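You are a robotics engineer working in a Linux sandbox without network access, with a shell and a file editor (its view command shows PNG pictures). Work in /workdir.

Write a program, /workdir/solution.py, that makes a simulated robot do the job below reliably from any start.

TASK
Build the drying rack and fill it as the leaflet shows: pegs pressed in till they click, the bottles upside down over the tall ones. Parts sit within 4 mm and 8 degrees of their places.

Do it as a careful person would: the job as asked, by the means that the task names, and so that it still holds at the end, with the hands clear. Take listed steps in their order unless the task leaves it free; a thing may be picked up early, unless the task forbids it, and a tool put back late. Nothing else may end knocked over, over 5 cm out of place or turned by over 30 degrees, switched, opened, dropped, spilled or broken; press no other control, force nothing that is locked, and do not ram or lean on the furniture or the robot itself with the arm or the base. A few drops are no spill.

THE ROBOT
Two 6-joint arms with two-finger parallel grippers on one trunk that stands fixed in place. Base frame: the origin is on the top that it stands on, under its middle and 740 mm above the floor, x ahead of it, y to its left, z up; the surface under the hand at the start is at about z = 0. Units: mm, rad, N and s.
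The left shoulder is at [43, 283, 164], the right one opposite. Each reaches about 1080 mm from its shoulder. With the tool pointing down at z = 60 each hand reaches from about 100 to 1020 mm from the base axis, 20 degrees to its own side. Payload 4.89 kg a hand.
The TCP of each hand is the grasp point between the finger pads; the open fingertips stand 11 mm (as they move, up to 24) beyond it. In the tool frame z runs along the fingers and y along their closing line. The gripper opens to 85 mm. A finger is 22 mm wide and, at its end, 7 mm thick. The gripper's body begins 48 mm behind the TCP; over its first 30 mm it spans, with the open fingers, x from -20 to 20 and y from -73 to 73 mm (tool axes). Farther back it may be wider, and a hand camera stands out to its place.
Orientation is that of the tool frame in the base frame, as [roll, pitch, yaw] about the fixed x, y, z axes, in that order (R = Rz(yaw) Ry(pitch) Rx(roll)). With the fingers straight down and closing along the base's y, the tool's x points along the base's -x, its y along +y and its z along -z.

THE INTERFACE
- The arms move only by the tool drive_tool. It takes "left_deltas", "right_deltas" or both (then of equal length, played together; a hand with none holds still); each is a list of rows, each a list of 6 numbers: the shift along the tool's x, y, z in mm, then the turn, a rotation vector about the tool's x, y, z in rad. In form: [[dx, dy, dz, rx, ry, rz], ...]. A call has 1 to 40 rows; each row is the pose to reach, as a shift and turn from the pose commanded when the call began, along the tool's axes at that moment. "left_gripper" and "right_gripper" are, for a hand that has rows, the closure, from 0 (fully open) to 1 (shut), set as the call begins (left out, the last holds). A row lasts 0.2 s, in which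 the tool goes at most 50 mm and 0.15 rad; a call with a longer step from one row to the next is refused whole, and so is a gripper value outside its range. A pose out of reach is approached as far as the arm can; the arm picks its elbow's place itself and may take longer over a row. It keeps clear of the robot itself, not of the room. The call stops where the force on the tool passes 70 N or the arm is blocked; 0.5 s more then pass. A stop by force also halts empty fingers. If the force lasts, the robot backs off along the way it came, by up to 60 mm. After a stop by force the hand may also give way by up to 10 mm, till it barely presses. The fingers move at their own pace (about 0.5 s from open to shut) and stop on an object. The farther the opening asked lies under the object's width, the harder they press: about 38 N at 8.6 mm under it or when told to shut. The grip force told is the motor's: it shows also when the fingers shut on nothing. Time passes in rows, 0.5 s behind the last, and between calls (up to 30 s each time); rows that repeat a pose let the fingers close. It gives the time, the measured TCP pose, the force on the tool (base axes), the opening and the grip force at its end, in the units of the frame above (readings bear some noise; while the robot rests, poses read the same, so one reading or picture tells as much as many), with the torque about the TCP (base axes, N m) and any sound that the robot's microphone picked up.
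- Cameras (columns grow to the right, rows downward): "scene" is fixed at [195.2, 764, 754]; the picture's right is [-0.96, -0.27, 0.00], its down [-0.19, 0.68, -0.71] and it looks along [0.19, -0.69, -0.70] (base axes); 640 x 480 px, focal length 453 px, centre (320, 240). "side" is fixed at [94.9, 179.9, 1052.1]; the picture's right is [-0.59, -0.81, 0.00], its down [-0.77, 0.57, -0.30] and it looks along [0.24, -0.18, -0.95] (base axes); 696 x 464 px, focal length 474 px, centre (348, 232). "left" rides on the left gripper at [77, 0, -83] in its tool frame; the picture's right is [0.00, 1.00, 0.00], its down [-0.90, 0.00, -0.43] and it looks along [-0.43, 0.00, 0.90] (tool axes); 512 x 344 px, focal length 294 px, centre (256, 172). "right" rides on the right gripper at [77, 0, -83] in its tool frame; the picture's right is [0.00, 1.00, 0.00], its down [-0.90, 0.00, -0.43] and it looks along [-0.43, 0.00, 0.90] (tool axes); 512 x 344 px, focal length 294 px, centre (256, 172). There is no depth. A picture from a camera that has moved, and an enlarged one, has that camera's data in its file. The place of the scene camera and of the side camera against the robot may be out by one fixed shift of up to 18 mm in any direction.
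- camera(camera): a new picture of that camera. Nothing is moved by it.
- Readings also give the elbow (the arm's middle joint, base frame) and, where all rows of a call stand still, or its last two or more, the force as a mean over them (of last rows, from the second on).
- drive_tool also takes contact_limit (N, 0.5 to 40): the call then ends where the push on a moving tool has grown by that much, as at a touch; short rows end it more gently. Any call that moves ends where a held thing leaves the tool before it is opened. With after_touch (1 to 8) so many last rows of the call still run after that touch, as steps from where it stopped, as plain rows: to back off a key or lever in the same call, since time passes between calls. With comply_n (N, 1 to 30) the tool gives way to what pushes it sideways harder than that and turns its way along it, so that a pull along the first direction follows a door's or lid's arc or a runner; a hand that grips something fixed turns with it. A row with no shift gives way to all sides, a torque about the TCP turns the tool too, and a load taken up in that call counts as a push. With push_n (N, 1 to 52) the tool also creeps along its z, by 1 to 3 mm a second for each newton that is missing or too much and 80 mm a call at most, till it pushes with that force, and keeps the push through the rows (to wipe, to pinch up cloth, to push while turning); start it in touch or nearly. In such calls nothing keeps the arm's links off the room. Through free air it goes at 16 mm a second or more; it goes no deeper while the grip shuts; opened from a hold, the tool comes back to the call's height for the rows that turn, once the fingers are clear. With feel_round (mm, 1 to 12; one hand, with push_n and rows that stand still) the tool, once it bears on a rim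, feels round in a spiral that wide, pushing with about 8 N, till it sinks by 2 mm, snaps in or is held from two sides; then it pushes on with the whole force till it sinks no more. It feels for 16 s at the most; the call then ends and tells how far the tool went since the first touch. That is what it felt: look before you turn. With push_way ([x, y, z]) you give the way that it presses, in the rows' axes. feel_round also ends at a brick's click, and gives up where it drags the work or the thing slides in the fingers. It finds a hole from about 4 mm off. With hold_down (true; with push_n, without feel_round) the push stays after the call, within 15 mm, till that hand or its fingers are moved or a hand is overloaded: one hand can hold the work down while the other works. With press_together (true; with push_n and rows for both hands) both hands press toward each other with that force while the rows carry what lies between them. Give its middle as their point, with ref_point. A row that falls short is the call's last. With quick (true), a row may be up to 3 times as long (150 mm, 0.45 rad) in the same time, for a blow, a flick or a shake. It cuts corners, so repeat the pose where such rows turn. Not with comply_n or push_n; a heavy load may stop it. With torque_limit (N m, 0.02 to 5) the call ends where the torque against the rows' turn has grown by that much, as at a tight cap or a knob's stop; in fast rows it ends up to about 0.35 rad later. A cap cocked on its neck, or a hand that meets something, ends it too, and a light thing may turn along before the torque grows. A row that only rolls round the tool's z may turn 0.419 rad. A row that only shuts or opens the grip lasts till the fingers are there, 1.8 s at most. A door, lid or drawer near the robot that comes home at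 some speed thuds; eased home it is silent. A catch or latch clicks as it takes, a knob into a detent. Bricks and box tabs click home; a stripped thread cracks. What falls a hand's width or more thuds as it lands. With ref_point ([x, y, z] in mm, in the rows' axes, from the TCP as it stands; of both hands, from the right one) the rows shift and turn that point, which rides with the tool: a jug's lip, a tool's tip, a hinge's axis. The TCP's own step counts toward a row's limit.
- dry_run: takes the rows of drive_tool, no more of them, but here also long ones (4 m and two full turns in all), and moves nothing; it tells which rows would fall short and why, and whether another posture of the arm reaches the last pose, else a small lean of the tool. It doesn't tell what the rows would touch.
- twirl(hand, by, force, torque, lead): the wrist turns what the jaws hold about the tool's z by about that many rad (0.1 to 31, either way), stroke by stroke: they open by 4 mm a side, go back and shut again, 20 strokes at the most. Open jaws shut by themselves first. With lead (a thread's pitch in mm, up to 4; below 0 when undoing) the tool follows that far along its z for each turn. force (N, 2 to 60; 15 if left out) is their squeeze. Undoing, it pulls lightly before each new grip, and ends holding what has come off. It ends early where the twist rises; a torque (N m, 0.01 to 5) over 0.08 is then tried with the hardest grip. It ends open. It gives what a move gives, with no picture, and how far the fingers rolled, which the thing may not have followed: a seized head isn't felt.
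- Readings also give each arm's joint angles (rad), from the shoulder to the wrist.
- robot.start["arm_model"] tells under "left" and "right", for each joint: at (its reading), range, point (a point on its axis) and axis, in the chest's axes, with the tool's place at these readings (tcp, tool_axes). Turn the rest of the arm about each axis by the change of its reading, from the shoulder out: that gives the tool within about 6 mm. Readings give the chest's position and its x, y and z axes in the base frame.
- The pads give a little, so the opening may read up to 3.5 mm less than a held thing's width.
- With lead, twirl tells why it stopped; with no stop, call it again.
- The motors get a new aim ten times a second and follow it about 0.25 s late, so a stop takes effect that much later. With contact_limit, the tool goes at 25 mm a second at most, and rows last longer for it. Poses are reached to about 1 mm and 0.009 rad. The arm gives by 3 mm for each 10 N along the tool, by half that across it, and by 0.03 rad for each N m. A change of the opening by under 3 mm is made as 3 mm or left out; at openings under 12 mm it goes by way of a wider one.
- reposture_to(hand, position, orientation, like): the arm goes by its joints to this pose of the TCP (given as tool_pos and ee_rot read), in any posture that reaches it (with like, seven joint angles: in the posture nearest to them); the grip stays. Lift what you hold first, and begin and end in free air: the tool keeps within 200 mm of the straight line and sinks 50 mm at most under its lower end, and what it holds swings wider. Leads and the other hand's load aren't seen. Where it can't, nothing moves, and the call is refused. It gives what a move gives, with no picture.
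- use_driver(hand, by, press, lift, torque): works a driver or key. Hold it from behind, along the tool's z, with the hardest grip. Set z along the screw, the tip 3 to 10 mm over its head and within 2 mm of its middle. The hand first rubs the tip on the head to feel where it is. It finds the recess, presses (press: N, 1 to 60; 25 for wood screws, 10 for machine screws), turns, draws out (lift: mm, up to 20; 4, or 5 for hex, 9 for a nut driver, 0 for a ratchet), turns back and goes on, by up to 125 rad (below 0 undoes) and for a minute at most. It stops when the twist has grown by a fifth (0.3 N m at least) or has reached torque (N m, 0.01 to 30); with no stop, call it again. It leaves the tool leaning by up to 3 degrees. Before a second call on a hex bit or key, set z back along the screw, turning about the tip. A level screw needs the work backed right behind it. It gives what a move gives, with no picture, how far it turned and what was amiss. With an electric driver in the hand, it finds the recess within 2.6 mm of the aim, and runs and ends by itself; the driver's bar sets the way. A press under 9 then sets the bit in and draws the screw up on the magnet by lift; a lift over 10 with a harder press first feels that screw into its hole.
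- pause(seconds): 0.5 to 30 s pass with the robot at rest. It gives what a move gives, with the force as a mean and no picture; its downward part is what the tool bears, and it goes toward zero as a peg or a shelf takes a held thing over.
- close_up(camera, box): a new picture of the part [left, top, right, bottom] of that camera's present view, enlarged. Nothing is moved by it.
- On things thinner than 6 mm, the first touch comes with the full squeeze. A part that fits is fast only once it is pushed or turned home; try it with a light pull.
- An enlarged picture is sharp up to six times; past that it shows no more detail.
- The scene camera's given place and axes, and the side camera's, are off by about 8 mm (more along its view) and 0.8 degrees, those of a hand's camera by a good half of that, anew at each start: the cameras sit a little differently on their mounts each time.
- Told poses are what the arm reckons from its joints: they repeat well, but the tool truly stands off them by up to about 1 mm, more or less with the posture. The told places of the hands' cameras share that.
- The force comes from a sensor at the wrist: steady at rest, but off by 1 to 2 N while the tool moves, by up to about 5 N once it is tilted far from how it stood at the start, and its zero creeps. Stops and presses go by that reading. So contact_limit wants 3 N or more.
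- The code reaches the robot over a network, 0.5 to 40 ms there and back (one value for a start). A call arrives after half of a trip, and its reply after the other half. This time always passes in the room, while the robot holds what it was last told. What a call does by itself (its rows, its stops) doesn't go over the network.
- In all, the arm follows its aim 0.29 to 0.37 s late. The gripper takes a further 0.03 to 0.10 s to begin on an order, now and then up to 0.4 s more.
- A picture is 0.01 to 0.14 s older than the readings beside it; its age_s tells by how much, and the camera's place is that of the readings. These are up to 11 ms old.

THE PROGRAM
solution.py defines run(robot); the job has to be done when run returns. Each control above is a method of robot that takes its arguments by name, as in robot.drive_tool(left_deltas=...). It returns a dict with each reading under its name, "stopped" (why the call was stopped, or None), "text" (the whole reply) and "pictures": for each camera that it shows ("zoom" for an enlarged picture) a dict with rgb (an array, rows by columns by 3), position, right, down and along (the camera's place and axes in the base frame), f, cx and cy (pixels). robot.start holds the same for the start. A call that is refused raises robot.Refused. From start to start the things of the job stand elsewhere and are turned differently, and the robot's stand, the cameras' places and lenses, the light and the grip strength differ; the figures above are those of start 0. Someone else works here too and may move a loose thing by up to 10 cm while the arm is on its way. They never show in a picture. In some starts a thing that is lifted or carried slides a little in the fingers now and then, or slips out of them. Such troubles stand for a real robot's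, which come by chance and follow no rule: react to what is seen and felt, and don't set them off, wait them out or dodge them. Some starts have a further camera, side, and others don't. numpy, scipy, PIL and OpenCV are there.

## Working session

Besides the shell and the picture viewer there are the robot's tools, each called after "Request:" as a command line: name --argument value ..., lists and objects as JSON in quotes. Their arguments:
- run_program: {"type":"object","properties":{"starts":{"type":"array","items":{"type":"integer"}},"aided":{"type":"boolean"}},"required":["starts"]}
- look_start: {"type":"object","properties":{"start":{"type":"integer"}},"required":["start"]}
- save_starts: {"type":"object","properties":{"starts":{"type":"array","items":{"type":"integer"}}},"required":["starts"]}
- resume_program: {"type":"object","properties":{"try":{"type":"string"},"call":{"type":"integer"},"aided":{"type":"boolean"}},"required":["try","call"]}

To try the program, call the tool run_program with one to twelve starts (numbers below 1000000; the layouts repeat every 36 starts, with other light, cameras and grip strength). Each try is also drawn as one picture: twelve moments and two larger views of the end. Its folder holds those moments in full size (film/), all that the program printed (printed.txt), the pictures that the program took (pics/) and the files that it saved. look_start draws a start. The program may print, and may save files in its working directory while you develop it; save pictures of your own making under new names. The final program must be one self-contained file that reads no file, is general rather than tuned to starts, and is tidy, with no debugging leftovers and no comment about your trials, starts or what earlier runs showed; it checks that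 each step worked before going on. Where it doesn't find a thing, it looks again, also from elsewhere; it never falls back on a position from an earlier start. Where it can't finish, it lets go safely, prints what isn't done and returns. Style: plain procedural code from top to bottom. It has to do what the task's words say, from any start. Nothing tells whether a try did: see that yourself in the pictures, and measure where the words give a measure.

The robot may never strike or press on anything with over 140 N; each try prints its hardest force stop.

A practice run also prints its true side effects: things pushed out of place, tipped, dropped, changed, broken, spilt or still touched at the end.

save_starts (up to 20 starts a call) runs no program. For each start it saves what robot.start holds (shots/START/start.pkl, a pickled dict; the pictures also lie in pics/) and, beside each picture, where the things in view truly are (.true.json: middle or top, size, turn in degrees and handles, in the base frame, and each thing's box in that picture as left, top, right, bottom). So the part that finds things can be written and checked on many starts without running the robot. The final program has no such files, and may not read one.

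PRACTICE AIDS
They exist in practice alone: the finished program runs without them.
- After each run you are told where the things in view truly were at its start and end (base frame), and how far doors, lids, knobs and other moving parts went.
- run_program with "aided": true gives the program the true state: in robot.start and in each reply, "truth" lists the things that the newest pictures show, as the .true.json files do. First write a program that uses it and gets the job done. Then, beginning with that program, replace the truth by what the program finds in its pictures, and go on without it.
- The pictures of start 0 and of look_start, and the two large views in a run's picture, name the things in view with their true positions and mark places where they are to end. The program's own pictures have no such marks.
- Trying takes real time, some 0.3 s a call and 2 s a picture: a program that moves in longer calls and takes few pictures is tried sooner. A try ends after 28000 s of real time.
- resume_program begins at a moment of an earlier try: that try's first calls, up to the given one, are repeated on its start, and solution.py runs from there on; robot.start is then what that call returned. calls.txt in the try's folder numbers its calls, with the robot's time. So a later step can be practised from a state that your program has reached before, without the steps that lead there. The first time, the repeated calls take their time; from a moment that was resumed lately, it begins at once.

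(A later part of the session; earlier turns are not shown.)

Request:
run_program --starts '[43,44,45,48,49,54]' --aided true

```text
start 43: the program ran to its end; ended at 1529 s after 1086 calls; force stops 0; side effects: none; picture: runs/037_start43/film.png
truly, at the start (base frame, mm): white peg deck middle [360.0, 250.0, 24.0], turned -90.0 degrees; small blue bottle middle [434.0, -126.0, 62.0], turned 50.0 degrees; small blue bottle middle [388.0, -272.0, 62.0], turned 125.0 degrees; small blue bottle middle [392.0, -377.0, 62.0], turned 77.0 degrees; black collar middle [247.0, 243.0, 15.0], turned -80.0 degrees; orange seal middle [265.0, -200.0, 17.0], turned -90.0 degrees; black collar middle [180.0, 177.0, 15.0], turned 2.0 degrees; orange seal middle [265.0, -275.0, 17.0], turned -90.0 degrees; teal brush holder middle [250.0, -396.0, 37.0], turned 151.0 degrees; pink neck brush middle [332.0, -355.0, 70.0], turned -90.0 degrees; tall green peg middle [180.0, -190.0, 51.0], turned -90.0 degrees; tall green peg middle [180.0, -245.0, 51.0], turned -90.0 degrees; tall green peg middle [180.0, -300.0, 51.0], turned -90.0 degrees; short yellow peg middle [116.0, 321.0, 6.0], turned -21.0 degrees; short yellow peg middle [129.0, 240.0, 6.0], turned -145.0 degrees; short yellow peg middle [203.0, 233.0, 12.0], turned 50.0 degrees
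truly, at the end (base frame, mm): white peg deck middle [268.0, -22.0, 36.0], turned -90.0 degrees; small blue bottle middle [308.0, 62.0, 79.0], turned 40.0 degrees; small blue bottle middle [308.0, 2.0, 79.0], turned -96.0 degrees; small blue bottle middle [308.0, -54.0, 79.0], turned -61.0 degrees; black collar middle [226.0, 5.0, 32.0], turned -97.0 degrees; orange seal middle [225.0, -50.0, 26.0], turned -63.0 degrees; black collar middle [225.0, 58.0, 32.0], turned 4.0 degrees; orange seal middle [226.0, -104.0, 26.0], turned -124.0 degrees; teal brush holder middle [308.0, -108.0, 54.0], turned -165.0 degrees; pink neck brush middle [309.0, -107.0, 91.0], turned -29.0 degrees; tall green peg middle [307.0, 62.0, 67.0], turned -76.0 degrees; tall green peg middle [308.0, 4.0, 67.0], turned -104.0 degrees; tall green peg middle [307.0, -55.0, 67.0], turned -71.0 degrees; short yellow peg middle [226.0, -104.0, 48.0], turned 179.0 degrees; short yellow peg middle [226.0, -50.0, 48.0], turned -18.0 degrees; short yellow peg middle [226.0, 4.0, 48.0], turned 26.0 degrees
Trouble: the green peg does not sit as it should.
Trouble: the green peg is no longer where it was.
Trouble: the green peg lies otherwise than it seemed.
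Trouble: the yellow peg is no longer where it was.
Trouble: the holder is no longer where it was.
The rack is built and filled.

start 44: the program ran to its end; ended at 1344 s after 957 calls; force stops 0; side effects: none; picture: runs/037_start44/film.png
truly, at the start (base frame, mm): white peg deck middle [410.0, 250.0, 24.0], turned -90.0 degrees; small blue bottle middle [439.0, -157.0, 62.0], turned 45.0 degrees; small blue bottle middle [440.0, -254.0, 62.0], turned -126.0 degrees; small blue bottle middle [456.0, -378.0, 62.0], turned 37.0 degrees; black collar middle [278.0, 333.0, 15.0], turned 59.0 degrees; orange seal middle [315.0, -200.0, 17.0], turned -90.0 degrees; black collar middle [269.0, 223.0, 15.0], turned 87.0 degrees; orange seal middle [315.0, -275.0, 17.0], turned -90.0 degrees; teal brush holder middle [284.0, -340.0, 37.0], turned 38.0 degrees; pink neck brush middle [382.0, -355.0, 70.0], turned -90.0 degrees; tall green peg middle [230.0, -190.0, 51.0], turned -90.0 degrees; tall green peg middle [230.0, -245.0, 51.0], turned -90.0 degrees; tall green peg middle [230.0, -300.0, 51.0], turned -90.0 degrees; short yellow peg middle [305.0, 272.0, 12.0], turned -5.0 degrees; short yellow peg middle [177.0, 250.0, 9.0], turned 132.0 degrees; short yellow peg middle [197.0, 331.0, 12.0], turned 30.0 degrees
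truly, at the end (base frame, mm): white peg deck middle [319.0, -21.0, 36.0], turned -90.0 degrees; small blue bottle middle [357.0, 64.0, 79.0], turned 105.0 degrees; small blue bottle middle [359.0, 6.0, 79.0], turned -69.0 degrees; small blue bottle middle [359.0, -52.0, 79.0], turned 112.0 degrees; black collar middle [277.0, 7.0, 32.0], turned 105.0 degrees; orange seal middle [277.0, -47.0, 26.0], turned -63.0 degrees; black collar middle [277.0, 60.0, 32.0], turned 58.0 degrees; orange seal middle [277.0, -102.0, 26.0], turned -119.0 degrees; teal brush holder middle [359.0, -105.0, 54.0], turned 54.0 degrees; pink neck brush middle [360.0, -103.0, 91.0], turned -29.0 degrees; tall green peg middle [359.0, 64.0, 67.0], turned -76.0 degrees; tall green peg middle [359.0, 6.0, 67.0], turned -61.0 degrees; tall green peg middle [359.0, -52.0, 67.0], turned -60.0 degrees; short yellow peg middle [277.0, -48.0, 48.0], turned 104.0 degrees; short yellow peg middle [277.0, 6.0, 48.0], turned -56.0 degrees; short yellow peg middle [278.0, -102.0, 48.0], turned -109.0 degrees
Trouble: the deck is no longer where it was.
The rack is built and filled.

start 45: the program ran to its end; ended at 1420 s after 1047 calls; force stops 0; side effects: none; picture: runs/037_start45/film.png
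truly, at the start (base frame, mm): white peg deck middle [410.0, 350.0, 24.0], turned -90.0 degrees; small blue bottle middle [472.0, 2.0, 62.0], turned -102.0 degrees; small blue bottle middle [438.0, -299.0, 62.0], turned 101.0 degrees; small blue bottle middle [249.0, -395.0, 21.0], turned -4.0 degrees; black collar middle [257.0, 375.0, 15.0], turned 86.0 degrees; orange seal middle [315.0, -100.0, 17.0], turned -90.0 degrees; black collar middle [201.0, 175.0, 15.0], turned 4.0 degrees; orange seal middle [315.0, -175.0, 17.0], turned -90.0 degrees; teal brush holder middle [146.0, -271.0, 16.0], turned -97.0 degrees; pink neck brush middle [382.0, -255.0, 70.0], turned -90.0 degrees; tall green peg middle [230.0, -90.0, 51.0], turned -90.0 degrees; tall green peg middle [230.0, -145.0, 51.0], turned -90.0 degrees; tall green peg middle [230.0, -200.0, 51.0], turned -90.0 degrees; short yellow peg middle [167.0, 382.0, 6.0], turned -102.0 degrees; short yellow peg middle [203.0, 361.0, 12.0], turned -62.0 degrees; short yellow peg middle [278.0, 452.0, 12.0], turned -63.0 degrees
truly, at the end (base frame, mm): white peg deck middle [318.0, 82.0, 36.0], turned -90.0 degrees; small blue bottle middle [358.0, 168.0, 79.0], turned -108.0 degrees; small blue bottle middle [358.0, 107.0, 79.0], turned -71.0 degrees; small blue bottle middle [357.0, 50.0, 79.0], turned -12.0 degrees; black collar middle [277.0, 109.0, 32.0], turned 70.0 degrees; orange seal middle [276.0, 56.0, 26.0], turned -63.0 degrees; black collar middle [276.0, 164.0, 32.0], turned -43.0 degrees; orange seal middle [276.0, 2.0, 26.0], turned -57.0 degrees; teal brush holder middle [358.0, -3.0, 54.0], turned -137.0 degrees; pink neck brush middle [356.0, -5.0, 91.0], turned -45.0 degrees; tall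 green peg middle [358.0, 166.0, 67.0], turned -75.0 degrees; tall green peg middle [358.0, 108.0, 67.0], turned -75.0 degrees; tall green peg middle [358.0, 50.0, 67.0], turned -76.0 degrees; short yellow peg middle [276.0, 2.0, 48.0], turned -75.0 degrees; short yellow peg middle [276.0, 56.0, 48.0], turned -169.0 degrees; short yellow peg middle [276.0, 164.0, 48.0], turned -156.0 degrees
Trouble: the deck has slid in the left hand.
Trouble: the yellow peg has slid in the left hand.
Trouble: the collar is no longer where it was.
Trouble: the seal has slipped out of the right hand.
Trouble: the seal has slipped out of the right hand.
Trouble: the bottle is no longer where it was.
Trouble: the bottle has slid in the left hand.
The rack is built and filled.

start 48: the program ran to its end; ended at 1505 s after 1050 calls; force stops 0; side effects: none; picture: runs/037_start48/film.png
truly, at the start (base frame, mm): white peg deck middle [410.0, 350.0, 24.0], turned -90.0 degrees; small blue bottle middle [470.0, 101.0, 62.0], turned 175.0 degrees; small blue bottle middle [437.0, -174.0, 62.0], turned -135.0 degrees; small blue bottle middle [468.0, -301.0, 62.0], turned 173.0 degrees; black collar middle [298.0, 346.0, 15.0], turned -96.0 degrees; orange seal middle [315.0, -100.0, 17.0], turned -90.0 degrees; black collar middle [275.0, 276.0, 15.0], turned 100.0 degrees; orange seal middle [315.0, -175.0, 17.0], turned -90.0 degrees; teal brush holder middle [255.0, -275.0, 37.0], turned -104.0 degrees; pink neck brush middle [382.0, -255.0, 70.0], turned -90.0 degrees; tall green peg middle [230.0, -90.0, 51.0], turned -90.0 degrees; tall green peg middle [230.0, -145.0, 51.0], turned -90.0 degrees; tall green peg middle [230.0, -200.0, 51.0], turned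 -90.0 degrees; short yellow peg middle [163.0, 388.0, 6.0], turned -3.0 degrees; short yellow peg middle [263.0, 464.0, 12.0], turned -51.0 degrees; short yellow peg middle [195.0, 353.0, 12.0], turned 130.0 degrees
truly, at the end (base frame, mm): white peg deck middle [321.0, 73.0, 36.0], turned -90.0 degrees; small blue bottle middle [359.0, 157.0, 79.0], turned -10.0 degrees; small blue bottle middle [361.0, 98.0, 79.0], turned -61.0 degrees; small blue bottle middle [360.0, 41.0, 79.0], turned 6.0 degrees; black collar middle [279.0, 100.0, 32.0], turned -111.0 degrees; orange seal middle [279.0, 46.0, 26.0], turned -73.0 degrees; black collar middle [279.0, 154.0, 32.0], turned 72.0 degrees; orange seal middle [279.0, -7.0, 26.0], turned -17.0 degrees; teal brush holder middle [361.0, -12.0, 54.0], turned -66.0 degrees; pink neck brush middle [361.0, -11.0, 91.0], turned -45.0 degrees; tall green peg middle [361.0, 158.0, 67.0], turned -75.0 degrees; tall green peg middle [361.0, 100.0, 67.0], turned -75.0 degrees; tall green peg middle [361.0, 42.0, 67.0], turned -75.0 degrees; short yellow peg middle [279.0, 46.0, 48.0], turned 111.0 degrees; short yellow peg middle [279.0, 100.0, 48.0], turned 70.0 degrees; short yellow peg middle [279.0, -8.0, 48.0], turned 22.0 degrees
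Trouble: the yellow peg lies otherwise than it seemed.
Trouble: the collar is no longer where it was.
The rack is built and filled.

start 49: the program ran to its end; ended at 1323 s after 894 calls; force stops 0; side effects: none; picture: runs/037_start49/film.png
truly, at the start (base frame, mm): white peg deck middle [410.0, 350.0, 24.0], turned -90.0 degrees; small blue bottle middle [460.0, 22.0, 62.0], turned 88.0 degrees; small blue bottle middle [438.0, -162.0, 62.0], turned 163.0 degrees; small blue bottle middle [575.0, -262.0, 21.0], turned -88.0 degrees; black collar middle [291.0, 343.0, 15.0], turned 75.0 degrees; orange seal middle [315.0, -100.0, 17.0], turned -90.0 degrees; black collar middle [208.0, 222.0, 15.0], turned -96.0 degrees; orange seal middle [315.0, -175.0, 17.0], turned -90.0 degrees; teal brush holder middle [105.0, -284.0, 31.0], turned 141.0 degrees; pink neck brush middle [382.0, -255.0, 70.0], turned -90.0 degrees; tall green peg middle [230.0, -90.0, 51.0], turned -90.0 degrees; tall green peg middle [230.0, -145.0, 51.0], turned -90.0 degrees; tall green peg middle [230.0, -200.0, 51.0], turned -90.0 degrees; short yellow peg middle [253.0, 428.0, 12.0], turned -40.0 degrees; short yellow peg middle [161.0, 371.0, 6.0], turned 57.0 degrees; short yellow peg middle [281.0, 408.0, 12.0], turned 96.0 degrees
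truly, at the end (base frame, mm): white peg deck middle [318.0, 80.0, 36.0], turned -90.0 degrees; small blue bottle middle [357.0, 165.0, 79.0], turned 84.0 degrees; small blue bottle middle [359.0, 104.0, 79.0], turned 7.0 degrees; small blue bottle middle [358.0, 47.0, 79.0], turned 168.0 degrees; black collar middle [275.0, 107.0, 32.0], turned 60.0 degrees; orange seal middle [276.0, 53.0, 26.0], turned -73.0 degrees; black collar middle [275.0, 160.0, 32.0], turned -111.0 degrees; orange seal middle [277.0, -1.0, 26.0], turned -77.0 degrees; pink neck brush middle [359.0, -5.0, 91.0], turned -53.0 degrees; tall green peg middle [357.0, 165.0, 67.0], turned -95.0 degrees; tall green peg middle [358.0, 107.0, 67.0], turned -75.0 degrees; tall green peg middle [358.0, 49.0, 67.0], turned -75.0 degrees; short yellow peg middle [276.0, 53.0, 48.0], turned 50.0 degrees; short yellow peg middle [277.0, -2.0, 48.0], turned -53.0 degrees; short yellow peg middle [275.0, 108.0, 49.0], turned 72.0 degrees; short yellow peg middle [275.0, 161.0, 48.0], turned 51.0 degrees
Trouble: there is no free way for the right arm.
The rack is built and filled.

start 54: the program ran to its end; ended at 1394 s after 984 calls; force stops 0; side effects: none; picture: runs/037_start54/film.png
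truly, at the start (base frame, mm): white peg deck middle [410.0, 300.0, 24.0], turned -90.0 degrees; small blue bottle middle [478.0, 31.0, 62.0], turned -3.0 degrees; small blue bottle middle [385.0, -200.0, 62.0], turned 112.0 degrees; small blue bottle middle [348.0, -428.0, 21.0], turned 176.0 degrees; black collar middle [298.0, 364.0, 15.0], turned -171.0 degrees; orange seal middle [315.0, -150.0, 17.0], turned -90.0 degrees; black collar middle [296.0, 220.0, 15.0], turned -135.0 degrees; orange seal middle [315.0, -225.0, 17.0], turned -90.0 degrees; teal brush holder middle [169.0, -243.0, 31.0], turned 34.0 degrees; pink neck brush middle [382.0, -305.0, 70.0], turned -90.0 degrees; tall green peg middle [230.0, -140.0, 51.0], turned -90.0 degrees; tall green peg middle [230.0, -195.0, 51.0], turned -90.0 degrees; tall green peg middle [230.0, -250.0, 51.0], turned -90.0 degrees; short yellow peg middle [164.0, 358.0, 6.0], turned -30.0 degrees; short yellow peg middle [303.0, 289.0, 12.0], turned -123.0 degrees; short yellow peg middle [177.0, 287.0, 8.0], turned 52.0 degrees
truly, at the end (base frame, mm): white peg deck middle [318.0, 28.0, 36.0], turned -90.0 degrees; small blue bottle middle [358.0, 111.0, 79.0], turned 139.0 degrees; small blue bottle middle [358.0, 53.0, 79.0], turned 54.0 degrees; small blue bottle middle [358.0, -4.0, 79.0], turned 149.0 degrees; black collar middle [276.0, 55.0, 32.0], turned 174.0 degrees; orange seal middle [277.0, 1.0, 26.0], turned -78.0 degrees; black collar middle [276.0, 109.0, 32.0], turned -149.0 degrees; orange seal middle [275.0, -53.0, 26.0], turned 119.0 degrees; teal brush holder middle [357.0, -57.0, 54.0], turned 66.0 degrees; pink neck brush middle [358.0, -58.0, 91.0], turned -46.0 degrees; tall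 green peg middle [358.0, 112.0, 67.0], turned -75.0 degrees; tall green peg middle [358.0, 54.0, 67.0], turned -75.0 degrees; tall green peg middle [358.0, -4.0, 67.0], turned -59.0 degrees; short yellow peg middle [276.0, -53.0, 48.0], turned 159.0 degrees; short yellow peg middle [276.0, 55.0, 48.0], turned 153.0 degrees; short yellow peg middle [276.0, 1.0, 48.0], turned 165.0 degrees
Trouble: the yellow peg was not clearly seen in the left hand.
Trouble: there is no free way for the left arm.
The rack is built and filled.
```

```bash
cd /workdir && ls && cat build.sh && ./build.sh && wc -l solution.py && grep -n "refit_deck\|feel_round" runs/037_start48/log.txt | head -60
```

```text
__pycache__
build.sh
dev
lg.sh
m.png
m2.png
montage.py
pics
runs
shots
solution.py
start0
truth.py
#!/bin/bash
# build.sh [extra files] -> solution.py
cd /workdir; cat dev/p[0-9]_*.py $(for f in "$@"; do echo dev/$f.py; done) > solution.py; python3 -m py_compile solution.py && wc -l solution.py
2190 solution.py
2190 solution.py
50:   fit refit_deck deck v[34] [320.76  79.27  23.63] d[ 0.35 -0.3   0.  ] 0.0deg m0.88 s0.50 
74:   fit refit_deck deck v[40] [318.06  77.97  23.63] d[-2.7 -1.3  0. ] 0.0deg m0.89 s0.70 
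98:   fit refit_deck deck v[46] [317.39  76.78  23.62] d[-0.67 -1.19 -0.01] 0.0deg m0.89 s0.84 
130:   fit refit_deck deck v[56] [317.64  76.07  23.62] d[ 0.25 -0.72 -0.  ] 0.0deg m0.84 s0.66 
174:   fit refit_deck deck v[68] [317.28  77.5   23.61] d[-0.36  1.44 -0.01] 0.0deg m0.79 s0.69 
215:   fit refit_deck deck v[81] [317.47  77.01  23.6 ] d[ 0.19 -0.49 -0.01] 0.0deg m0.88 s0.80 
221:   #471 right {'push_n': 10, 'feel_round': 2} pos [275.2  51.4  82.7] F [-2.   0.4  9.4] gap 12.2 grip 38.1 | the right tool went since the first touch: [0.3, 0.8, -2.5]
301:   fit refit_deck deck v[111] [316.89  76.52  23.59] d[-0.58 -0.5  -0.01] 0.0deg m0.82 s0.74 
323:   fit refit_deck deck v[118] [317.52  75.91  23.58] d[ 0.62 -0.6  -0.01] 0.0deg m0.82 s0.48 
327:   #681 left {'push_n': 10, 'feel_round': 4} pos [360.7 -11.7  58.5] F [3.4 5.6 8.1] gap 31.6 grip 20.8 | the left tool went since the first touch: [3.8, -2.7, -4.7]
330:   fit refit_deck deck v[119] [320.59  71.99  23.57] d[ 3.07 -3.92 -0.01] 0.0deg m0.73 s0.41 
355:   fit refit_deck deck v[129] [320.51  72.43  23.58] d[-0.08  0.44  0.  ] 0.0deg m0.73 s0.52 
358:   fit refit_deck deck v[130] [320.61  72.05  23.58] d[ 0.11 -0.38  0.  ] 0.0deg m0.79 s0.71 
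374:   fit refit_deck deck v[136] [320.22  73.08  23.57] d[-0.39  1.03 -0.01] 0.0deg m0.80 s0.54 
377:   fit refit_deck deck v[137] [320.21  73.13  23.55] d[-0.01  0.05 -0.01] 0.0deg m0.81 s0.69 
392:   fit refit_deck deck v[142] [320.07  73.02  23.55] d[-0.14 -0.11 -0.01] 0.0deg m0.80 s0.54 
395:   fit refit_deck deck v[143] [319.82  73.2   23.53] d[-0.25  0.17 -0.01] 0.0deg m0.86 s0.61 
410:   fit refit_deck deck v[148] [319.93  73.54  23.52] d[ 0.11  0.34 -0.01] 0.0deg m0.75 s0.44 
413:   fit refit_deck deck v[149] [320.07  73.81  23.51] d[ 0.13  0.27 -0.01] 0.0deg m0.78 s0.42 
447:   fit refit_deck deck v[157] [320.67  72.73  23.52] d[ 0.6  -1.08  0.01] 0.0deg m0.92 s0.34 
450:   fit refit_deck deck v[158] [320.7   72.42  23.52] d[ 0.03 -0.3   0.  ] 0.0deg m0.68 s0.36 
469:   fit refit_deck deck v[166] [321.05  72.11  23.52] d[ 0.35 -0.31 -0.  ] 0.0deg m0.88 s0.37 
472:   fit refit_deck deck v[167] [320.75  71.98  23.52] d[-0.3  -0.13 -0.  ] 0.0deg m0.65 s0.39 
506:   fit refit_deck deck v[175] [320.97  72.29  23.52] d[ 0.22  0.31 -0.  ] 0.0deg m0.90 s0.37 
509:   fit refit_deck deck v[176] [321.09  72.12  23.51] d[ 0.12 -0.17 -0.  ] 0.0deg m0.70 s0.40 
525:   fit refit_deck deck v[182] [319.56  72.76  23.51] d[-1.53  0.63 -0.01] 0.0deg m0.88 s0.28 
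528:   fit refit_deck deck v[183] [319.73  72.69  23.5 ] d[ 0.17 -0.07 -0.01] 0.0deg m0.85 s0.29 
533:   fit refit_deck deck v[184] [320.61  72.17  23.51] d[ 0.88 -0.52  0.01] 0.0deg m0.79 s0.28 
536:   fit refit_deck deck v[184] [320.61  72.17  23.52] d[0.01 0.   0.01] 0.0deg m0.80 s0.27 
539:   fit refit_deck deck v[184] [320.61  72.17  23.52] d[ 0.   -0.    0.01] 0.0deg m0.80 s0.27 
542:   fit refit_deck deck v[184] [320.62  72.17  23.53] d[0.   0.   0.01] 0.0deg m0.80 s0.28 
545:   fit refit_deck deck v[184] [320.62  72.17  23.54] d[0.   0.   0.01] 0.0deg m0.80 s0.28 
548:   fit refit_deck deck v[184] [320.62  72.17  23.54] d[0.   0.   0.01] 0.0deg m0.80 s0.28 
551:   fit refit_deck deck v[184] [320.62  72.17  23.55] d[-0.   -0.    0.01] 0.0deg m0.80 s0.28 
554:   fit refit_deck deck v[184] [320.62  72.17  23.56] d[0.   0.   0.01] 0.0deg m0.80 s0.28 
557:   fit refit_deck deck v[184] [320.62  72.18  23.56] d[0.   0.01 0.01] 0.0deg m0.80 s0.28 
560:   fit refit_deck deck v[185] [320.46  73.12  23.56] d[-0.16  0.94 -0.01] 0.0deg m0.85 s0.27 
563:   fit refit_deck deck v[185] [320.46  73.12  23.55] d[-0.    0.   -0.01] 0.0deg m0.85 s0.27 
```

```bash
cd /workdir && sed -n 1,420p solution.py
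```

```text
"""Build the drying rack as the leaflet shows and fill it.

The hand cameras are calibrated on the sockets of the deck. Every part is then found by its colour and
outline, gripped, passed to the other hand if it has to be turned over, put in, and looked at again.
Lengths are in mm; poses are 4 x 4 matrices in the base frame.
"""
import collections
import functools
import itertools

import cv2
import numpy as np
from scipy.optimize import least_squares
from scipy.spatial.transform import Rotation

X, Y, Z = np.eye(3)
HANDS = ("left", "right")
OTHER = {"left": "right", "right": "left"}

# Parts as (height, radius) outlines about the axis that points up in the finished rack.
OUTLINES = {
    "green peg": [(0, 2.7), (1, 3.6), (8, 3.6), (8, 6.1), (80, 6.1), (86, 3.5)],
    "yellow peg": [(0, 2.7), (1, 3.6), (8, 3.6), (8, 6.5), (42, 6.4), (48, 3.6)],
    "holder": [(0, 16.25), (61.5, 16.25)],
    "collar": [(0, 19.7), (18, 19.7), (18, 16.2), (0, 16.2), (0, 19.7)],
    "seal": [(0, 19.7), (6, 19.7), (6, 14.3), (0, 14.3), (0, 19.7)],
    "bottle": [(0, 16.0), (14, 16.0), (18, 19.6), (24, 22.0), (109, 22.0), (112, 19.5)],
    "brush": [(0, 8.0), (76, 8.0), (86, 4.5), (86, 10.7), (124, 10.9), (128, 2.0)],
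}
LENGTH = {kind: max(h for h, _ in outline) for kind, outline in OUTLINES.items()}
RADIUS = {kind: max(r for _, r in outline) for kind, outline in OUTLINES.items()}
RINGS = ("collar", "seal")
SLIM = ("green peg", "yellow peg", "brush")
BRISTLES = 85.0
MOUTHS = {"bottle": [(-1, 12.5)], "holder": [(1, 13.2)], "collar": [(1, 16.2), (1, 19.7), (-1, 16.2), (-1, 19.7)]}
SOCKET = [(0, 7.75), (7.8, 7.75)]

# For each kind of part: the width that the fingers meet, how far under it they are sent, the heights between
# which they may bear, how much of that they must cover, and how far the part is lowered straight into place.
WIDTH = {"deck": 8.4, "green peg": 12.2, "yellow peg": 13.0, "holder": 32.5, "collar": 39.4, "seal": 39.4,
         "bottle": 44.0, "brush": 21.5}
SQUEEZE = {"deck": 9, "green peg": 13, "yellow peg": 13, "holder": 7, "collar": 7, "seal": 14, "bottle": 7,
           "brush": 7}
SHANK = {"green peg": (9, 80), "yellow peg": (8, 42), "holder": (0, 61), "collar": (0, 18), "bottle": (24, 109),
         "brush": (86, 124)}
LEAST_BITE = {"green peg": 8, "yellow peg": 6, "holder": 12, "collar": 8, "bottle": 12, "brush": 15}
LEAD_IN = {"deck": 30, "green peg": 25, "yellow peg": 25, "holder": 25, "collar": 62, "seal": 54, "bottle": 100,
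           "brush": 75}

# How high above its place a part may come to a touch, and the parts that fit too closely to go in by sight alone.
SEATED = {"deck": 2.0, "holder": 3.0, "collar": 6.0, "seal": 3.5, "bottle": 10.0, "brush": 20.0}
TIGHT = ("deck", "green peg", "yellow peg", "holder")

# How high above its place a peg stands once its stud has entered the hole, and where it rests before the click.
STUD_ENTERED, DETENT = 5.8, 3.7

# By how many degrees the tool may be off the top of a part that it puts in.
MOST_PITCH = {kind: 30 if "peg" in kind else 55 for kind in WIDTH}

# The slopes of its axis, in degrees, at which a part may be put down on the board, the steadiest first.
STEADY = {"deck": (90,), **dict.fromkeys(RINGS, (90, -90, 60, -60, 40, -40, 20, -20)),
          **dict.fromkeys(SLIM, (0, 20, -20, 40, -40, 60, -60)),
          **dict.fromkeys(("holder", "bottle"), (90, -90, 0, 20, -20, 40, -40, 60, -60))}

# The deck, from the middle of its upper face, with x toward the green row.
DECK_HALF = (71.5, 111.5)
DECK_THICKNESS = 5.6
DECK_LEVEL = 23.6
SOCKET_HEIGHT = 7.8
YELLOW_SOCKETS = [(-42, 81), (-42, 27), (-42, -27), (-42, -81)]
GREEN_SOCKETS = [(40, 84), (40, 26), (40, -32)]
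SOCKET_TOPS = np.array([(x, y, SOCKET_HEIGHT) for x, y in YELLOW_SOCKETS + GREEN_SOCKETS])
HOLDER_SEAT = (40, -85)
TAB = ((-6, 2.4), (-22, 22), (0, 30.4))
SEATS = {"deck": [(0, 0)], "green peg": GREEN_SOCKETS, "yellow peg": YELLOW_SOCKETS, "holder": [HOLDER_SEAT],
         "collar": YELLOW_SOCKETS[:2], "seal": YELLOW_SOCKETS[2:], "bottle": GREEN_SOCKETS, "brush": [HOLDER_SEAT]}
STEPS = [(kind, seat) for kind, seats in SEATS.items() for seat in seats]

# The tray, and the board that it is fixed on, from the middle of the tray at table level.
TRAY_HALF = (75.6, 115.5)
TRAY_RIM = 26.0
BOARD = ((-126, 186), (-402, 402), (0, 6))
STANDS = ([(-95, 195 + 55 * i, 10.7, 16) for i in range(4)] + [(-90, -170 - 55 * i, 10.7, 16) for i in range(3)]
          + [(62, -335, 13.5, 22)])
STAND_BORE = 4.2
RAILS = [((-27, 17), (y - 12, y + 12), (6, 14)) for y in (-180, -255)]
CHOCKS = [((-83, 83), (-42, 42), (6, 16)), ((-42, 42), (-123, 123), (6, 16))]
FURNITURE = [((410, 900), (-2000, 2000), (-100, 2000)), ((363, 900), (345, 2000), (305, 2000)),
             ((85, 900), (-2000, -620), (490, 2000)), ((85, 900), (-2000, 2000), (880, 2000))]
UNEXPLORED = [((480, 900), (-400, 450), (0, 290)), ((680, 900), (-2000, 2000), (0, 2000)),
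              ((350, 900), (-2000, -490), (490, 2000)), ((630, 900), (225, 2000), (305, 2000))]
SEARCH_SPOTS = [(330, 130), (300, 440), (130, 260), (330, -180), (380, -480), (130, -260), (520, -330), (500, 420),
                (130, 0), (200, -650), (200, 650)]
LEAFLET_MIDDLE, LEAFLET_FACING = (282, 0, 138), (-268, 0, 145)
MEETING_SPACE = ((270, -200, 230), (470, 200, 420))
ABOVE_THINGS = 135.0
BLOCKS = {"deck": (DECK_HALF, -2.5, 0), "tray": (TRAY_HALF, 6, TRAY_RIM), "leaflet": ((152, 210), -2, 0),
          "board": ((154, 400), 0, 6)}

# A colour lies within bounds on redness, yellowness and lightness: each row, ending in a constant, is above 0.
COLOURS = {
    "yellow": [(-18, 7, 0, -1.5), (0, 7, 0, -3.0), (15, 0, 0, 0.6)],
    "green": [(-12, 0, 0, -0.5), (3, 7, 0, -0.7)],
    "teal": [(-15, 0, 0, -1.7), (-3, -7, 0, 0.7)],
    "orange": [(15, -4.8, 0, -0.9), (-3, 9, 0, -3.3)],
    "pink": [(10, -4, 0, -0.9), (3, -9, 0, 3.3)],
    "blue": [(-8, -10, 0, 0.5), (25, -5, 0, 1.2), (0, 0, 5, -1.8)],
    "shaded blue": [(0, -15, -4.5, 6.9), (25, -5, 0, 1.2), (0, 0, 8, -2.4)],
    "black": [(0, -4.5, -9, 5.0), (15, 0, 0, 1.0)],
    "white": [(0, -12, 0, 1.6), (0, 0, 4, -3.0), (20, 0, 0, 1.0)],
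}
COLOUR = {"green peg": "green", "yellow peg": "yellow", "holder": "teal", "collar": "black", "seal": "orange",
          "bottle": "blue", "brush": "pink", "deck": "white", "tray": "teal", "leaflet": "white", "board": None}
WOOD = np.array([1.3, 1.0, 0.66])
GLARE = 240
PICTURE = np.array([512.0, 344.0])
ROUND = np.array([(np.cos(a), np.sin(a), 0) for a in np.arange(24) * np.pi / 12])

# Families of directions that the axis of a loose part may have.
AT_REST = [[Z], ROUND[:12]]
LEANING = [np.cos(slope) * ROUND + np.sin(slope) * Z for slope in np.radians((22, 42, 62))]

# The right arm; the left one is its mirror image.
SHOULDER = np.array([60.0, -420.0, 164.0])
UPPER_ARM, FOREARM, SIDE_STEP, WRIST, TOOL = 425.0, 392.0, 134.0, 100.0, 242.0
JOINT_LOW = np.array([-2.9, -1.6, 0.45, -1.08, 0.3, -2.98])
JOINT_HIGH = np.array([2.9, 1.9, 2.8, 4.7, 2.8, 2.98])
JOINT_LEVERS = np.array([750.0, 750.0, 550.0, 330.0, 280.0, 110.0])
LIMB_RADII = np.array([60.0, 61.0, 52.0, 59.0, 42.0, 42.0, 42.0, 41.0])
LIMB_BERTHS = np.array([2.0, 2.0, 15.0, 22.0, 22.0, 22.0, 22.0, 22.0])
SHOULDER_BERTH = 18.0
FULL_GAP = 85.0
FAR = 130.0
PARKED = [np.array([pan, -0.35, 1.85, 1.5, 1.57, 0.0]) for pan in (-0.35, -1.3, -2.5)]

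# The state of the job, set up by run:
#   robot, now, load      the robot, its latest readings, and what each hand holds
#   things, fixtures      the things that have been seen, with their poses, and the fixed solids round them
#   lost, fallen          where a part was last lost, and the kinds of parts that may have fallen
#   tried, balks          the ways tried at the present step, and how often its part would not go in
#   calibrated, correction, balance, focal      what is known of each hand camera
job = {}


class Trouble(Exception):
    """A step has not worked out; it may be tried again."""


class Impasse(Exception):
    """The job cannot go on."""


# ---------------------------------------------------------------- poses

def unit(v):
    return np.asarray(v, float) / np.linalg.norm(v, axis=-1, keepdims=True)


def frame(place, z=Z, x=X):
    """The pose at a place with this z axis, its x axis as near to x as can be."""
    z = unit(z)
    y = np.cross(z, x)
    y = unit(y if np.linalg.norm(y) > 1e-6 else np.cross(z, np.roll(x, 1)))
    pose = np.eye(4)
    pose[:3] = np.column_stack([np.cross(y, z), y, z, place])
    return pose


def turn(vector, place=(0, 0, 0)):
    """The pose of a rotation vector and a place; also of many at once."""
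    rotation = Rotation.from_rotvec(vector).as_matrix()
    pose = np.zeros(rotation.shape[:-2] + (4, 4))
    pose[..., :3, :3], pose[..., :3, 3], pose[..., 3, 3] = rotation, place, 1
    return pose


def shifted(pose, by):
    pose = np.array(pose)
    pose[..., :3, 3] += by
    return pose


def apply(pose, points):
    return np.asarray(points, float) @ np.swapaxes(pose[..., :3, :3], -1, -2) + pose[..., None, :3, 3]


def steps(start, ends):
    """The shifts and rotation vectors from one pose to others, along its own axes."""
    relative = np.linalg.inv(start) @ ends
    return relative[..., :3, 3], Rotation.from_matrix(relative[..., :3, :3]).as_rotvec()


def angle(a, b):
    return np.degrees(np.arccos(np.clip(np.dot(unit(a), unit(b)), -1, 1)))


def straight(start, end, step=45.0):
    """Poses on the straight way to the end pose."""
    shift, rotation = steps(start, end)
    count = int(max(np.linalg.norm(shift) / step, np.linalg.norm(rotation) / 0.14)) + 1
    shares = np.linspace(0, 1, count + 1)[1:, None]
    return start @ turn(shares * rotation, shares * shift)


# ---------------------------------------------------------------- kinematics

def mirror(hand):
    return np.array([1.0, -1.0 if hand == "left" else 1.0, 1.0, 1.0])


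def forward(hand, joints):
    """The tool pose, and the two ends of each limb from the base to the gripper."""
    q = [np.asarray(joints, float)[..., i, None] for i in range(6)]
    out, side = np.cos(q[0]) * X + np.sin(q[0]) * Y, np.cos(q[0]) * Y - np.sin(q[0]) * X
    shoulder = SHOULDER + 0 * out
    elbow = shoulder + UPPER_ARM * (np.sin(q[1]) * out + np.cos(q[1]) * Z)
    wrist = elbow + FOREARM * (np.sin(q[1] + q[2]) * out + np.cos(q[1] + q[2]) * Z)
    pitch = q[1] + q[2] - q[3]
    link = np.cos(pitch) * out - np.sin(pitch) * Z
    z = np.cos(q[4]) * side - np.sin(q[4]) * (np.cos(pitch) * Z + np.sin(pitch) * out)
    x = -np.cos(q[5]) * link - np.sin(q[5]) * np.cross(z, link)
    knee = wrist + SIDE_STEP * side
    hub = knee + WRIST * link
    pose = np.zeros(z.shape[:-1] + (4, 4))
    pose[..., :3, :], pose[..., 3, 3] = np.stack([x, np.cross(z, x), z, hub + TOOL * z], -1), 1
    limbs = [(shoulder - 160 * Z, shoulder + 8 * Z), (shoulder, shoulder + 150 * side),
             (shoulder + 138 * side, elbow + 138 * side), (elbow + 150 * side, elbow + 20 * side),
             (elbow + 7 * side, wrist + 7 * side), (wrist - 12 * side, knee), (knee - 18 * link, hub),
             (hub - 18 * z, hub + 110 * z)]
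    flip = mirror(hand)
    return pose * np.outer(flip, flip), np.stack([np.stack(ends, -2) for ends in limbs], -3) * flip[:3]


def inverse(hand, pose):
    """The joint angles for a tool pose with the elbow up; not a number where it is out of reach."""
    pose = pose * np.outer(mirror(hand), mirror(hand))
    x, z = pose[..., :3, 0], pose[..., :3, 2]
    hub = pose[..., :3, 3] - TOOL * z - SHOULDER
    with np.errstate(invalid="ignore"):
        pan = np.arctan2(hub[..., 1], hub[..., 0]) - np.arcsin(SIDE_STEP / np.hypot(hub[..., 0], hub[..., 1]))
        out = np.cos(pan)[..., None] * X + np.sin(pan)[..., None] * Y
        pitch = np.arctan2(-(z * out).sum(-1), -z[..., 2])
        link = np.cos(pitch)[..., None] * out - np.sin(pitch)[..., None] * Z
        wrist = hub - WRIST * link
        ahead, up = (wrist * out).sum(-1), wrist[..., 2]
        elbow = np.arccos((ahead ** 2 + up ** 2 - UPPER_ARM ** 2 - FOREARM ** 2) / (2 * UPPER_ARM * FOREARM))
        lift = np.arctan2(ahead, up) - np.arctan2(FOREARM * np.sin(elbow), UPPER_ARM + FOREARM * np.cos(elbow))
        bend = (lift + elbow - pitch + 1.3) % (2 * np.pi) - 1.3
        swing = np.arccos((z * np.cross(Z, out)).sum(-1))
        roll = np.arctan2(-(x * np.cross(z, link)).sum(-1), -(x * link).sum(-1))
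    return np.stack([pan, lift, elbow, bend, swing, roll], -1)


def in_range(joints, margin=0.0):
    return ((joints > JOINT_LOW + margin) & (joints < JOINT_HIGH - margin)).all(-1)


def tool(hand):
    rotation = Rotation.from_euler("xyz", job["now"][hand + "_ee_rot"])
    return turn(rotation.as_rotvec(), job["now"][hand + "_tool_pos"])


def posture(hand):
    return np.delete(job["now"][hand + "_joint angles"], 2)


def force_on(hand):
    return np.array(job["now"][hand + "_contact_force"])


def gap(hand):
    return job["now"][hand + "_finger_gap"]


def fingertip(opening):
    """How far the fingertips stand beyond the TCP at this opening."""
    return np.sqrt(57.5 ** 2 - (opening / 2 - 5.7) ** 2) - 33.3


# ---------------------------------------------------------------- room for the arms

def box(pose, spans, skin=0.0):
    """A solid as one row: middle, axes, half sizes, whether it is round, and the thickness of its skin."""
    spans = np.array(spans, float)
    return np.r_[apply(pose, [spans.mean(1)])[0], pose[:3, :3].T.ravel(), np.diff(spans)[:, 0] / 2, 0, skin]


def cylinder(start, end, radius, skin=0.0):
    start, end = np.asarray(start, float), np.asarray(end, float)
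    axes = frame(start, end - start)[:3, :3]
    return np.r_[(start + end) / 2, axes.T.ravel(), radius, radius, np.linalg.norm(end - start) / 2, 1, skin]


CAMERA = frame((77, 0, -83), (-0.4302, 0, 0.9028), Y)
DRAWN_BACK = turn(np.zeros((4, 3)), np.outer([0, -20, -45, -70], Z))
MAST = [cylinder((0, 0, 97), (-170, 0, 870), 0, 20), cylinder((-170, 0, 800), (-170, 0, 930), 0, 70)]
MAST_FOOT = [cylinder((0, 0, 0), (0, 0, 70), 48, 6), box(np.eye(4), ((-105, 68), (-20, 20), (75, 105)), 6)]
FEET = MAST_FOOT + [cylinder((SHOULDER[0], y, low), (SHOULDER[0], y, high), radius, 10)
                    for y in (SHOULDER[1], -SHOULDER[1]) for low, high, radius in ((0, 100, 73), (39, 85, 95))]


def distances(points, solids):
    """The signed distance from each point to the nearest of the solids."""
    solids = np.array(solids).reshape(-1, 17)
    if points.size > 30000:
        return np.concatenate([distances(some, solids) for some in np.array_split(points, points.size // 15000)])
    low, high = points.reshape(-1, 3).min(0, initial=np.inf), points.reshape(-1, 3).max(0, initial=-np.inf)
    reach = (np.abs(solids[:, 3:12].reshape(-1, 3, 3)) * solids[:, 12:15, None]).sum(1) + solids[:, 16:] + FAR
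    solids = solids[((solids[:, :3] + reach > low) & (solids[:, :3] - reach < high)).all(1)].astype(np.float32)
    if not len(solids):
        return np.full(points.shape[:-1], FAR)
    points = points.astype(np.float32)
    a, b, c = [np.abs(points @ solids[:, i:i + 3].T - (solids[:, :3] * solids[:, i:i + 3]).sum(1)) for i in (3, 6, 9)]
    is_round = solids[:, 15] > 0
    a = np.where(is_round, np.sqrt(a * a + b * b), a) - solids[:, 12]
    b = np.where(is_round, np.float32(-1e3), b - solids[:, 13])
    c = c - solids[:, 14]
    outside = np.sqrt(np.maximum(a, 0) ** 2 + np.maximum(b, 0) ** 2 + np.maximum(c, 0) ** 2)
    return (outside + np.minimum(np.maximum(np.maximum(a, b), c), 0) - solids[:, 16]).min(-1)


def finger_boxes(opening):
    """The spans of the two pads and of the plates behind them, in the tool frame."""
    half, tip = opening / 2, fingertip(opening)
    return [((-width, width), sorted((side * (half + near), side * (half + far))), (tip - 40, tip - short))
            for side in (1, -1) for width, near, far, short in ((11, 0, 7.5, 0), (7.5, 7.5, 13, 4.5))]


@functools.lru_cache(64)
def hand_balls(opening):
    """Balls (x, y, z, radius) that cover the gripper and its camera, in the tool frame, without the fingers."""
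    half, tip, shut = opening / 2, fingertip(opening), 1 - opening / FULL_GAP
    joint, crank = np.array([half + 24, tip - 52]), np.array([62 - 7 * shut, -87 + 24 * shut])
    knuckle, root = np.array([half + 8, tip - 47]), np.array([13, -77])
    balls = [(80, 0, -98, 22), (52, 0, -115, 10), (-42, 0, -92, 20), (-42, 0, -108, 20), (0, 0, -118, 40)]
    for side in (1, -1):
        balls += [(0, side * 14, -70, 22), (0, side * 28, -85, 20), (0, side * (half + 15), tip - 50, 13)]
        balls += [(x, side * y, z, 9) for x in (-6, 6) for y, z in np.linspace(joint, crank, 4)]
        balls += [(x, side * y, z, 7) for x in (-11, 11) for y, z in np.linspace(knuckle, root, 3, endpoint=False)]
    return np.array(balls, float)


@functools.lru_cache(64)
def finger_points(opening):
    """Points along the edges and faces of the fingers, as balls without a radius."""
    points = []
    for across, thick, along in finger_boxes(opening):
        points += itertools.product(np.linspace(*across, 5), thick, [along[1]], [0])
        points += itertools.product(np.linspace(*across, 3), thick, along[1] - np.array([5, 12, 22, 34]), [0])
    return np.array(points)


def part_balls(thing):
    """Balls that cover a part, in its own frame."""
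    if thing["kind"] == "deck":
        return np.array([(x, y, 0, 14) for x in np.linspace(-62, 62, 5) for y in np.linspace(-102, 102, 8)])
    length, radius = LENGTH[thing["kind"]], RADIUS[thing["kind"]]
    end = max(length / 2 - 0.6 * radius, 0)
    return np.array([(0, 0, z, 1.1 * radius) for z in np.linspace(-end, end, int(length / radius) + 1)])


def part_solids(thing):
    pose = thing["pose"]
    if thing["kind"] == "deck":
        studs = [(x, y, 8.0) for x, y in YELLOW_SOCKETS + GREEN_SOCKETS] + [HOLDER_SEAT + (21.0,)]
        return ([box(pose, [(-h, h) for h in DECK_HALF] + [(-DECK_THICKNESS, 0)]),
                 box(pose, TAB)]
                + [cylinder(*apply(pose, [(x, y, 0), (x, y, SOCKET_HEIGHT)]), r) for x, y, r in studs])
    if thing["kind"] == "tray":
        x, y = TRAY_HALF
        walls = [((-x, x), sorted((s * y, s * (y - 3)))) for s in (1, -1)]
        walls += [(sorted((s * x, s * (x - 3))), (-y, y)) for s in (1, -1)]
        return [box(pose, wall + ((6, TRAY_RIM),)) for wall in walls] + [box(pose, ((-x, x), (-y, y), (6, 12)))]
    if thing["kind"] == "leaflet":
        return [box(pose, [(-h - 3, h + 3) for h in BLOCKS["leaflet"][0]] + [(-130, 2)])]
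    half = LENGTH[thing["kind"]] / 2
    return [cylinder(*apply(pose, [(0, 0, -half), (0, 0, half)]), RADIUS[thing["kind"]])]


def room_solids(but=None):
    """All that stands on the table, and the furniture. What is on the deck has left the table with it."""
    things = [thing for thing in job["things"] if thing is not but and ("seat" not in thing or known("deck"))]
    return job["fixtures"] + [solid for thing in things for solid in part_solids(thing)]


def gripper_solids(pose, opening):
    balls = hand_balls(opening)
    solids = [np.r_[middle, np.eye(3).ravel(), 0, 0, 0, 0, radius]
              for middle, radius in zip(apply(pose, balls[:, :3]), balls[:, 3])]
    return solids + [box(pose, spans) for spans in finger_boxes(opening)]


def limb_distances(points, ends):
    """The distance of points to the middle line of a limb, for many postures at once."""
    along = (ends[:, 1] - ends[:, 0])[:, None]
    offset = points - ends[:, :1]
    share = np.clip((offset * along).sum(-1) / (along * along).sum(-1), 0, 1)
    return np.linalg.norm(offset - share[..., None] * along, axis=-1)


def arm_balls(hand, joints, opening, load=None):
    """Balls that cover an arm in many postures: their middles and radii, the limb of each, and the limbs' ends."""
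    pose, limbs = forward(hand, np.atleast_2d(joints))
    counts = (0, 3, 9, 3, 10, 4, 4, 4)
    groups = [hand_balls(opening), finger_points(opening)]
    if load is not None:
        balls = part_balls(load)
        groups.append(np.column_stack([apply(load["grip"], balls[:, :3]), balls[:, 3]]))
    middles = [np.linspace(limbs[:, i, 0], limbs[:, i, 1], count, axis=1) for i, count in enumerate(counts)]
    middles += [apply(pose, balls[:, :3]) for balls in groups]
    radii = np.concatenate([np.repeat(LIMB_RADII, counts)] + [balls[:, 3] for balls in groups])
    limb = np.repeat(np.arange(len(middles)), [m.shape[1] for m in middles])
    return np.concatenate(middles, 1), radii, limb, limbs


def leeway(hand, joints, opening, room, other=None, load=None, travelling=False):
    """By how many mm each posture keeps its safe distances; below zero where it does not.

    The columns are for the room, the arm itself, the two groups of solids of the other arm, and the height.
    A travelling arm keeps wide of everything, and high enough to pass over any part, wherever that may be put.
```

```bash
cd /workdir && sed -n 315,335p runs/037_start48/log.txt | cut -c1-250
```

```text
  scan v114 left {'yellow peg': 1, 'holder': 1, 'collar': 2, 'seal': 2, 'bottle': 3, 'brush': 1}
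   fit take holder v[115] [ 254.08 -276.1    38.27] d[0.11 0.08 0.28] 0.2deg m0.65 s1.00 
   fit take holder v[112, 113, 115] [ 254.07 -276.17   38.03] d[0.1  0.01 0.04] 0.2deg m0.69 s1.00 
   fit take holder v[116] [ 254.55 -276.22   37.5 ] d[ 0.48 -0.05 -0.53] 0.2deg m0.66 s1.00 
   fit take holder v[112, 113, 115, 116] [ 254.22 -276.05   38.11] d[0.15 0.12 0.08] 0.1deg m0.68 s1.00 
   close left True err [ 0.7   0.23 -0.23] gap 32.3 grip 23.4 F [0.1, -0.2, 0.1]
put ['left', (40, -85)] #666 t931
   fit check_grip holder v[117] [357.98  -8.26 171.05] d[ 0.05  0.2  -0.05] 0.8deg m0.86 s0.33 
   fit refit_deck deck v[118] [317.52  75.91  23.58] d[ 0.62 -0.6  -0.01] 0.0deg m0.82 s0.48 
   #678 left {'contact_limit': 5.0} pos [356.9  -8.4  65.6] F [ 0.   0.6 -0.8] gap 32.3 grip 23.4 | stopped in row 7 (left hand): touch
   #679 left {'push_n': 10} pos [357.   -8.9  63.1] F [-2.5  5.6 10.9] gap 32.3 grip 23.2 | 
   #680 left {'push_n': 3} pos [356.8  -9.   63.2] F [0.7 4.3 3.5] gap 32.3 grip 23.8 | 
   #681 left {'push_n': 10, 'feel_round': 4} pos [360.7 -11.7  58.5] F [3.4 5.6 8.1] gap 31.6 grip 20.8 | the left tool went since the first touch: [3.8, -2.7, -4.7]
   #682 left {'push_n': 3} pos [360.2 -12.2  58.6] F [2.1 3.4 3.2] gap 31.6 grip 20.8 | 
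   let go at [360.82 -12.55  53.9 ] tilt 0.2 lean 0 F [2.1, 3.4, 3.2]
   fit refit_deck deck v[119] [320.59  71.99  23.57] d[ 3.07 -3.92 -0.01] 0.0deg m0.73 s0.41 
   fit is_seated holder v[119] [360.74 -12.74  54.35] d[-0.13  0.13  0.  ] 0.0deg m0.70 s0.80 
   seated holder (40, -85) True
checkpoint 8 call 689 time 971.4
take ['collar', (-42, 81)] #689 t971
  plan collar [275.   275.57  15.  ] z[-0. -0.  1.] m0.72: right put lean 0 pitch 0 grip [ 0.    0.   13.47] open 47.4
```

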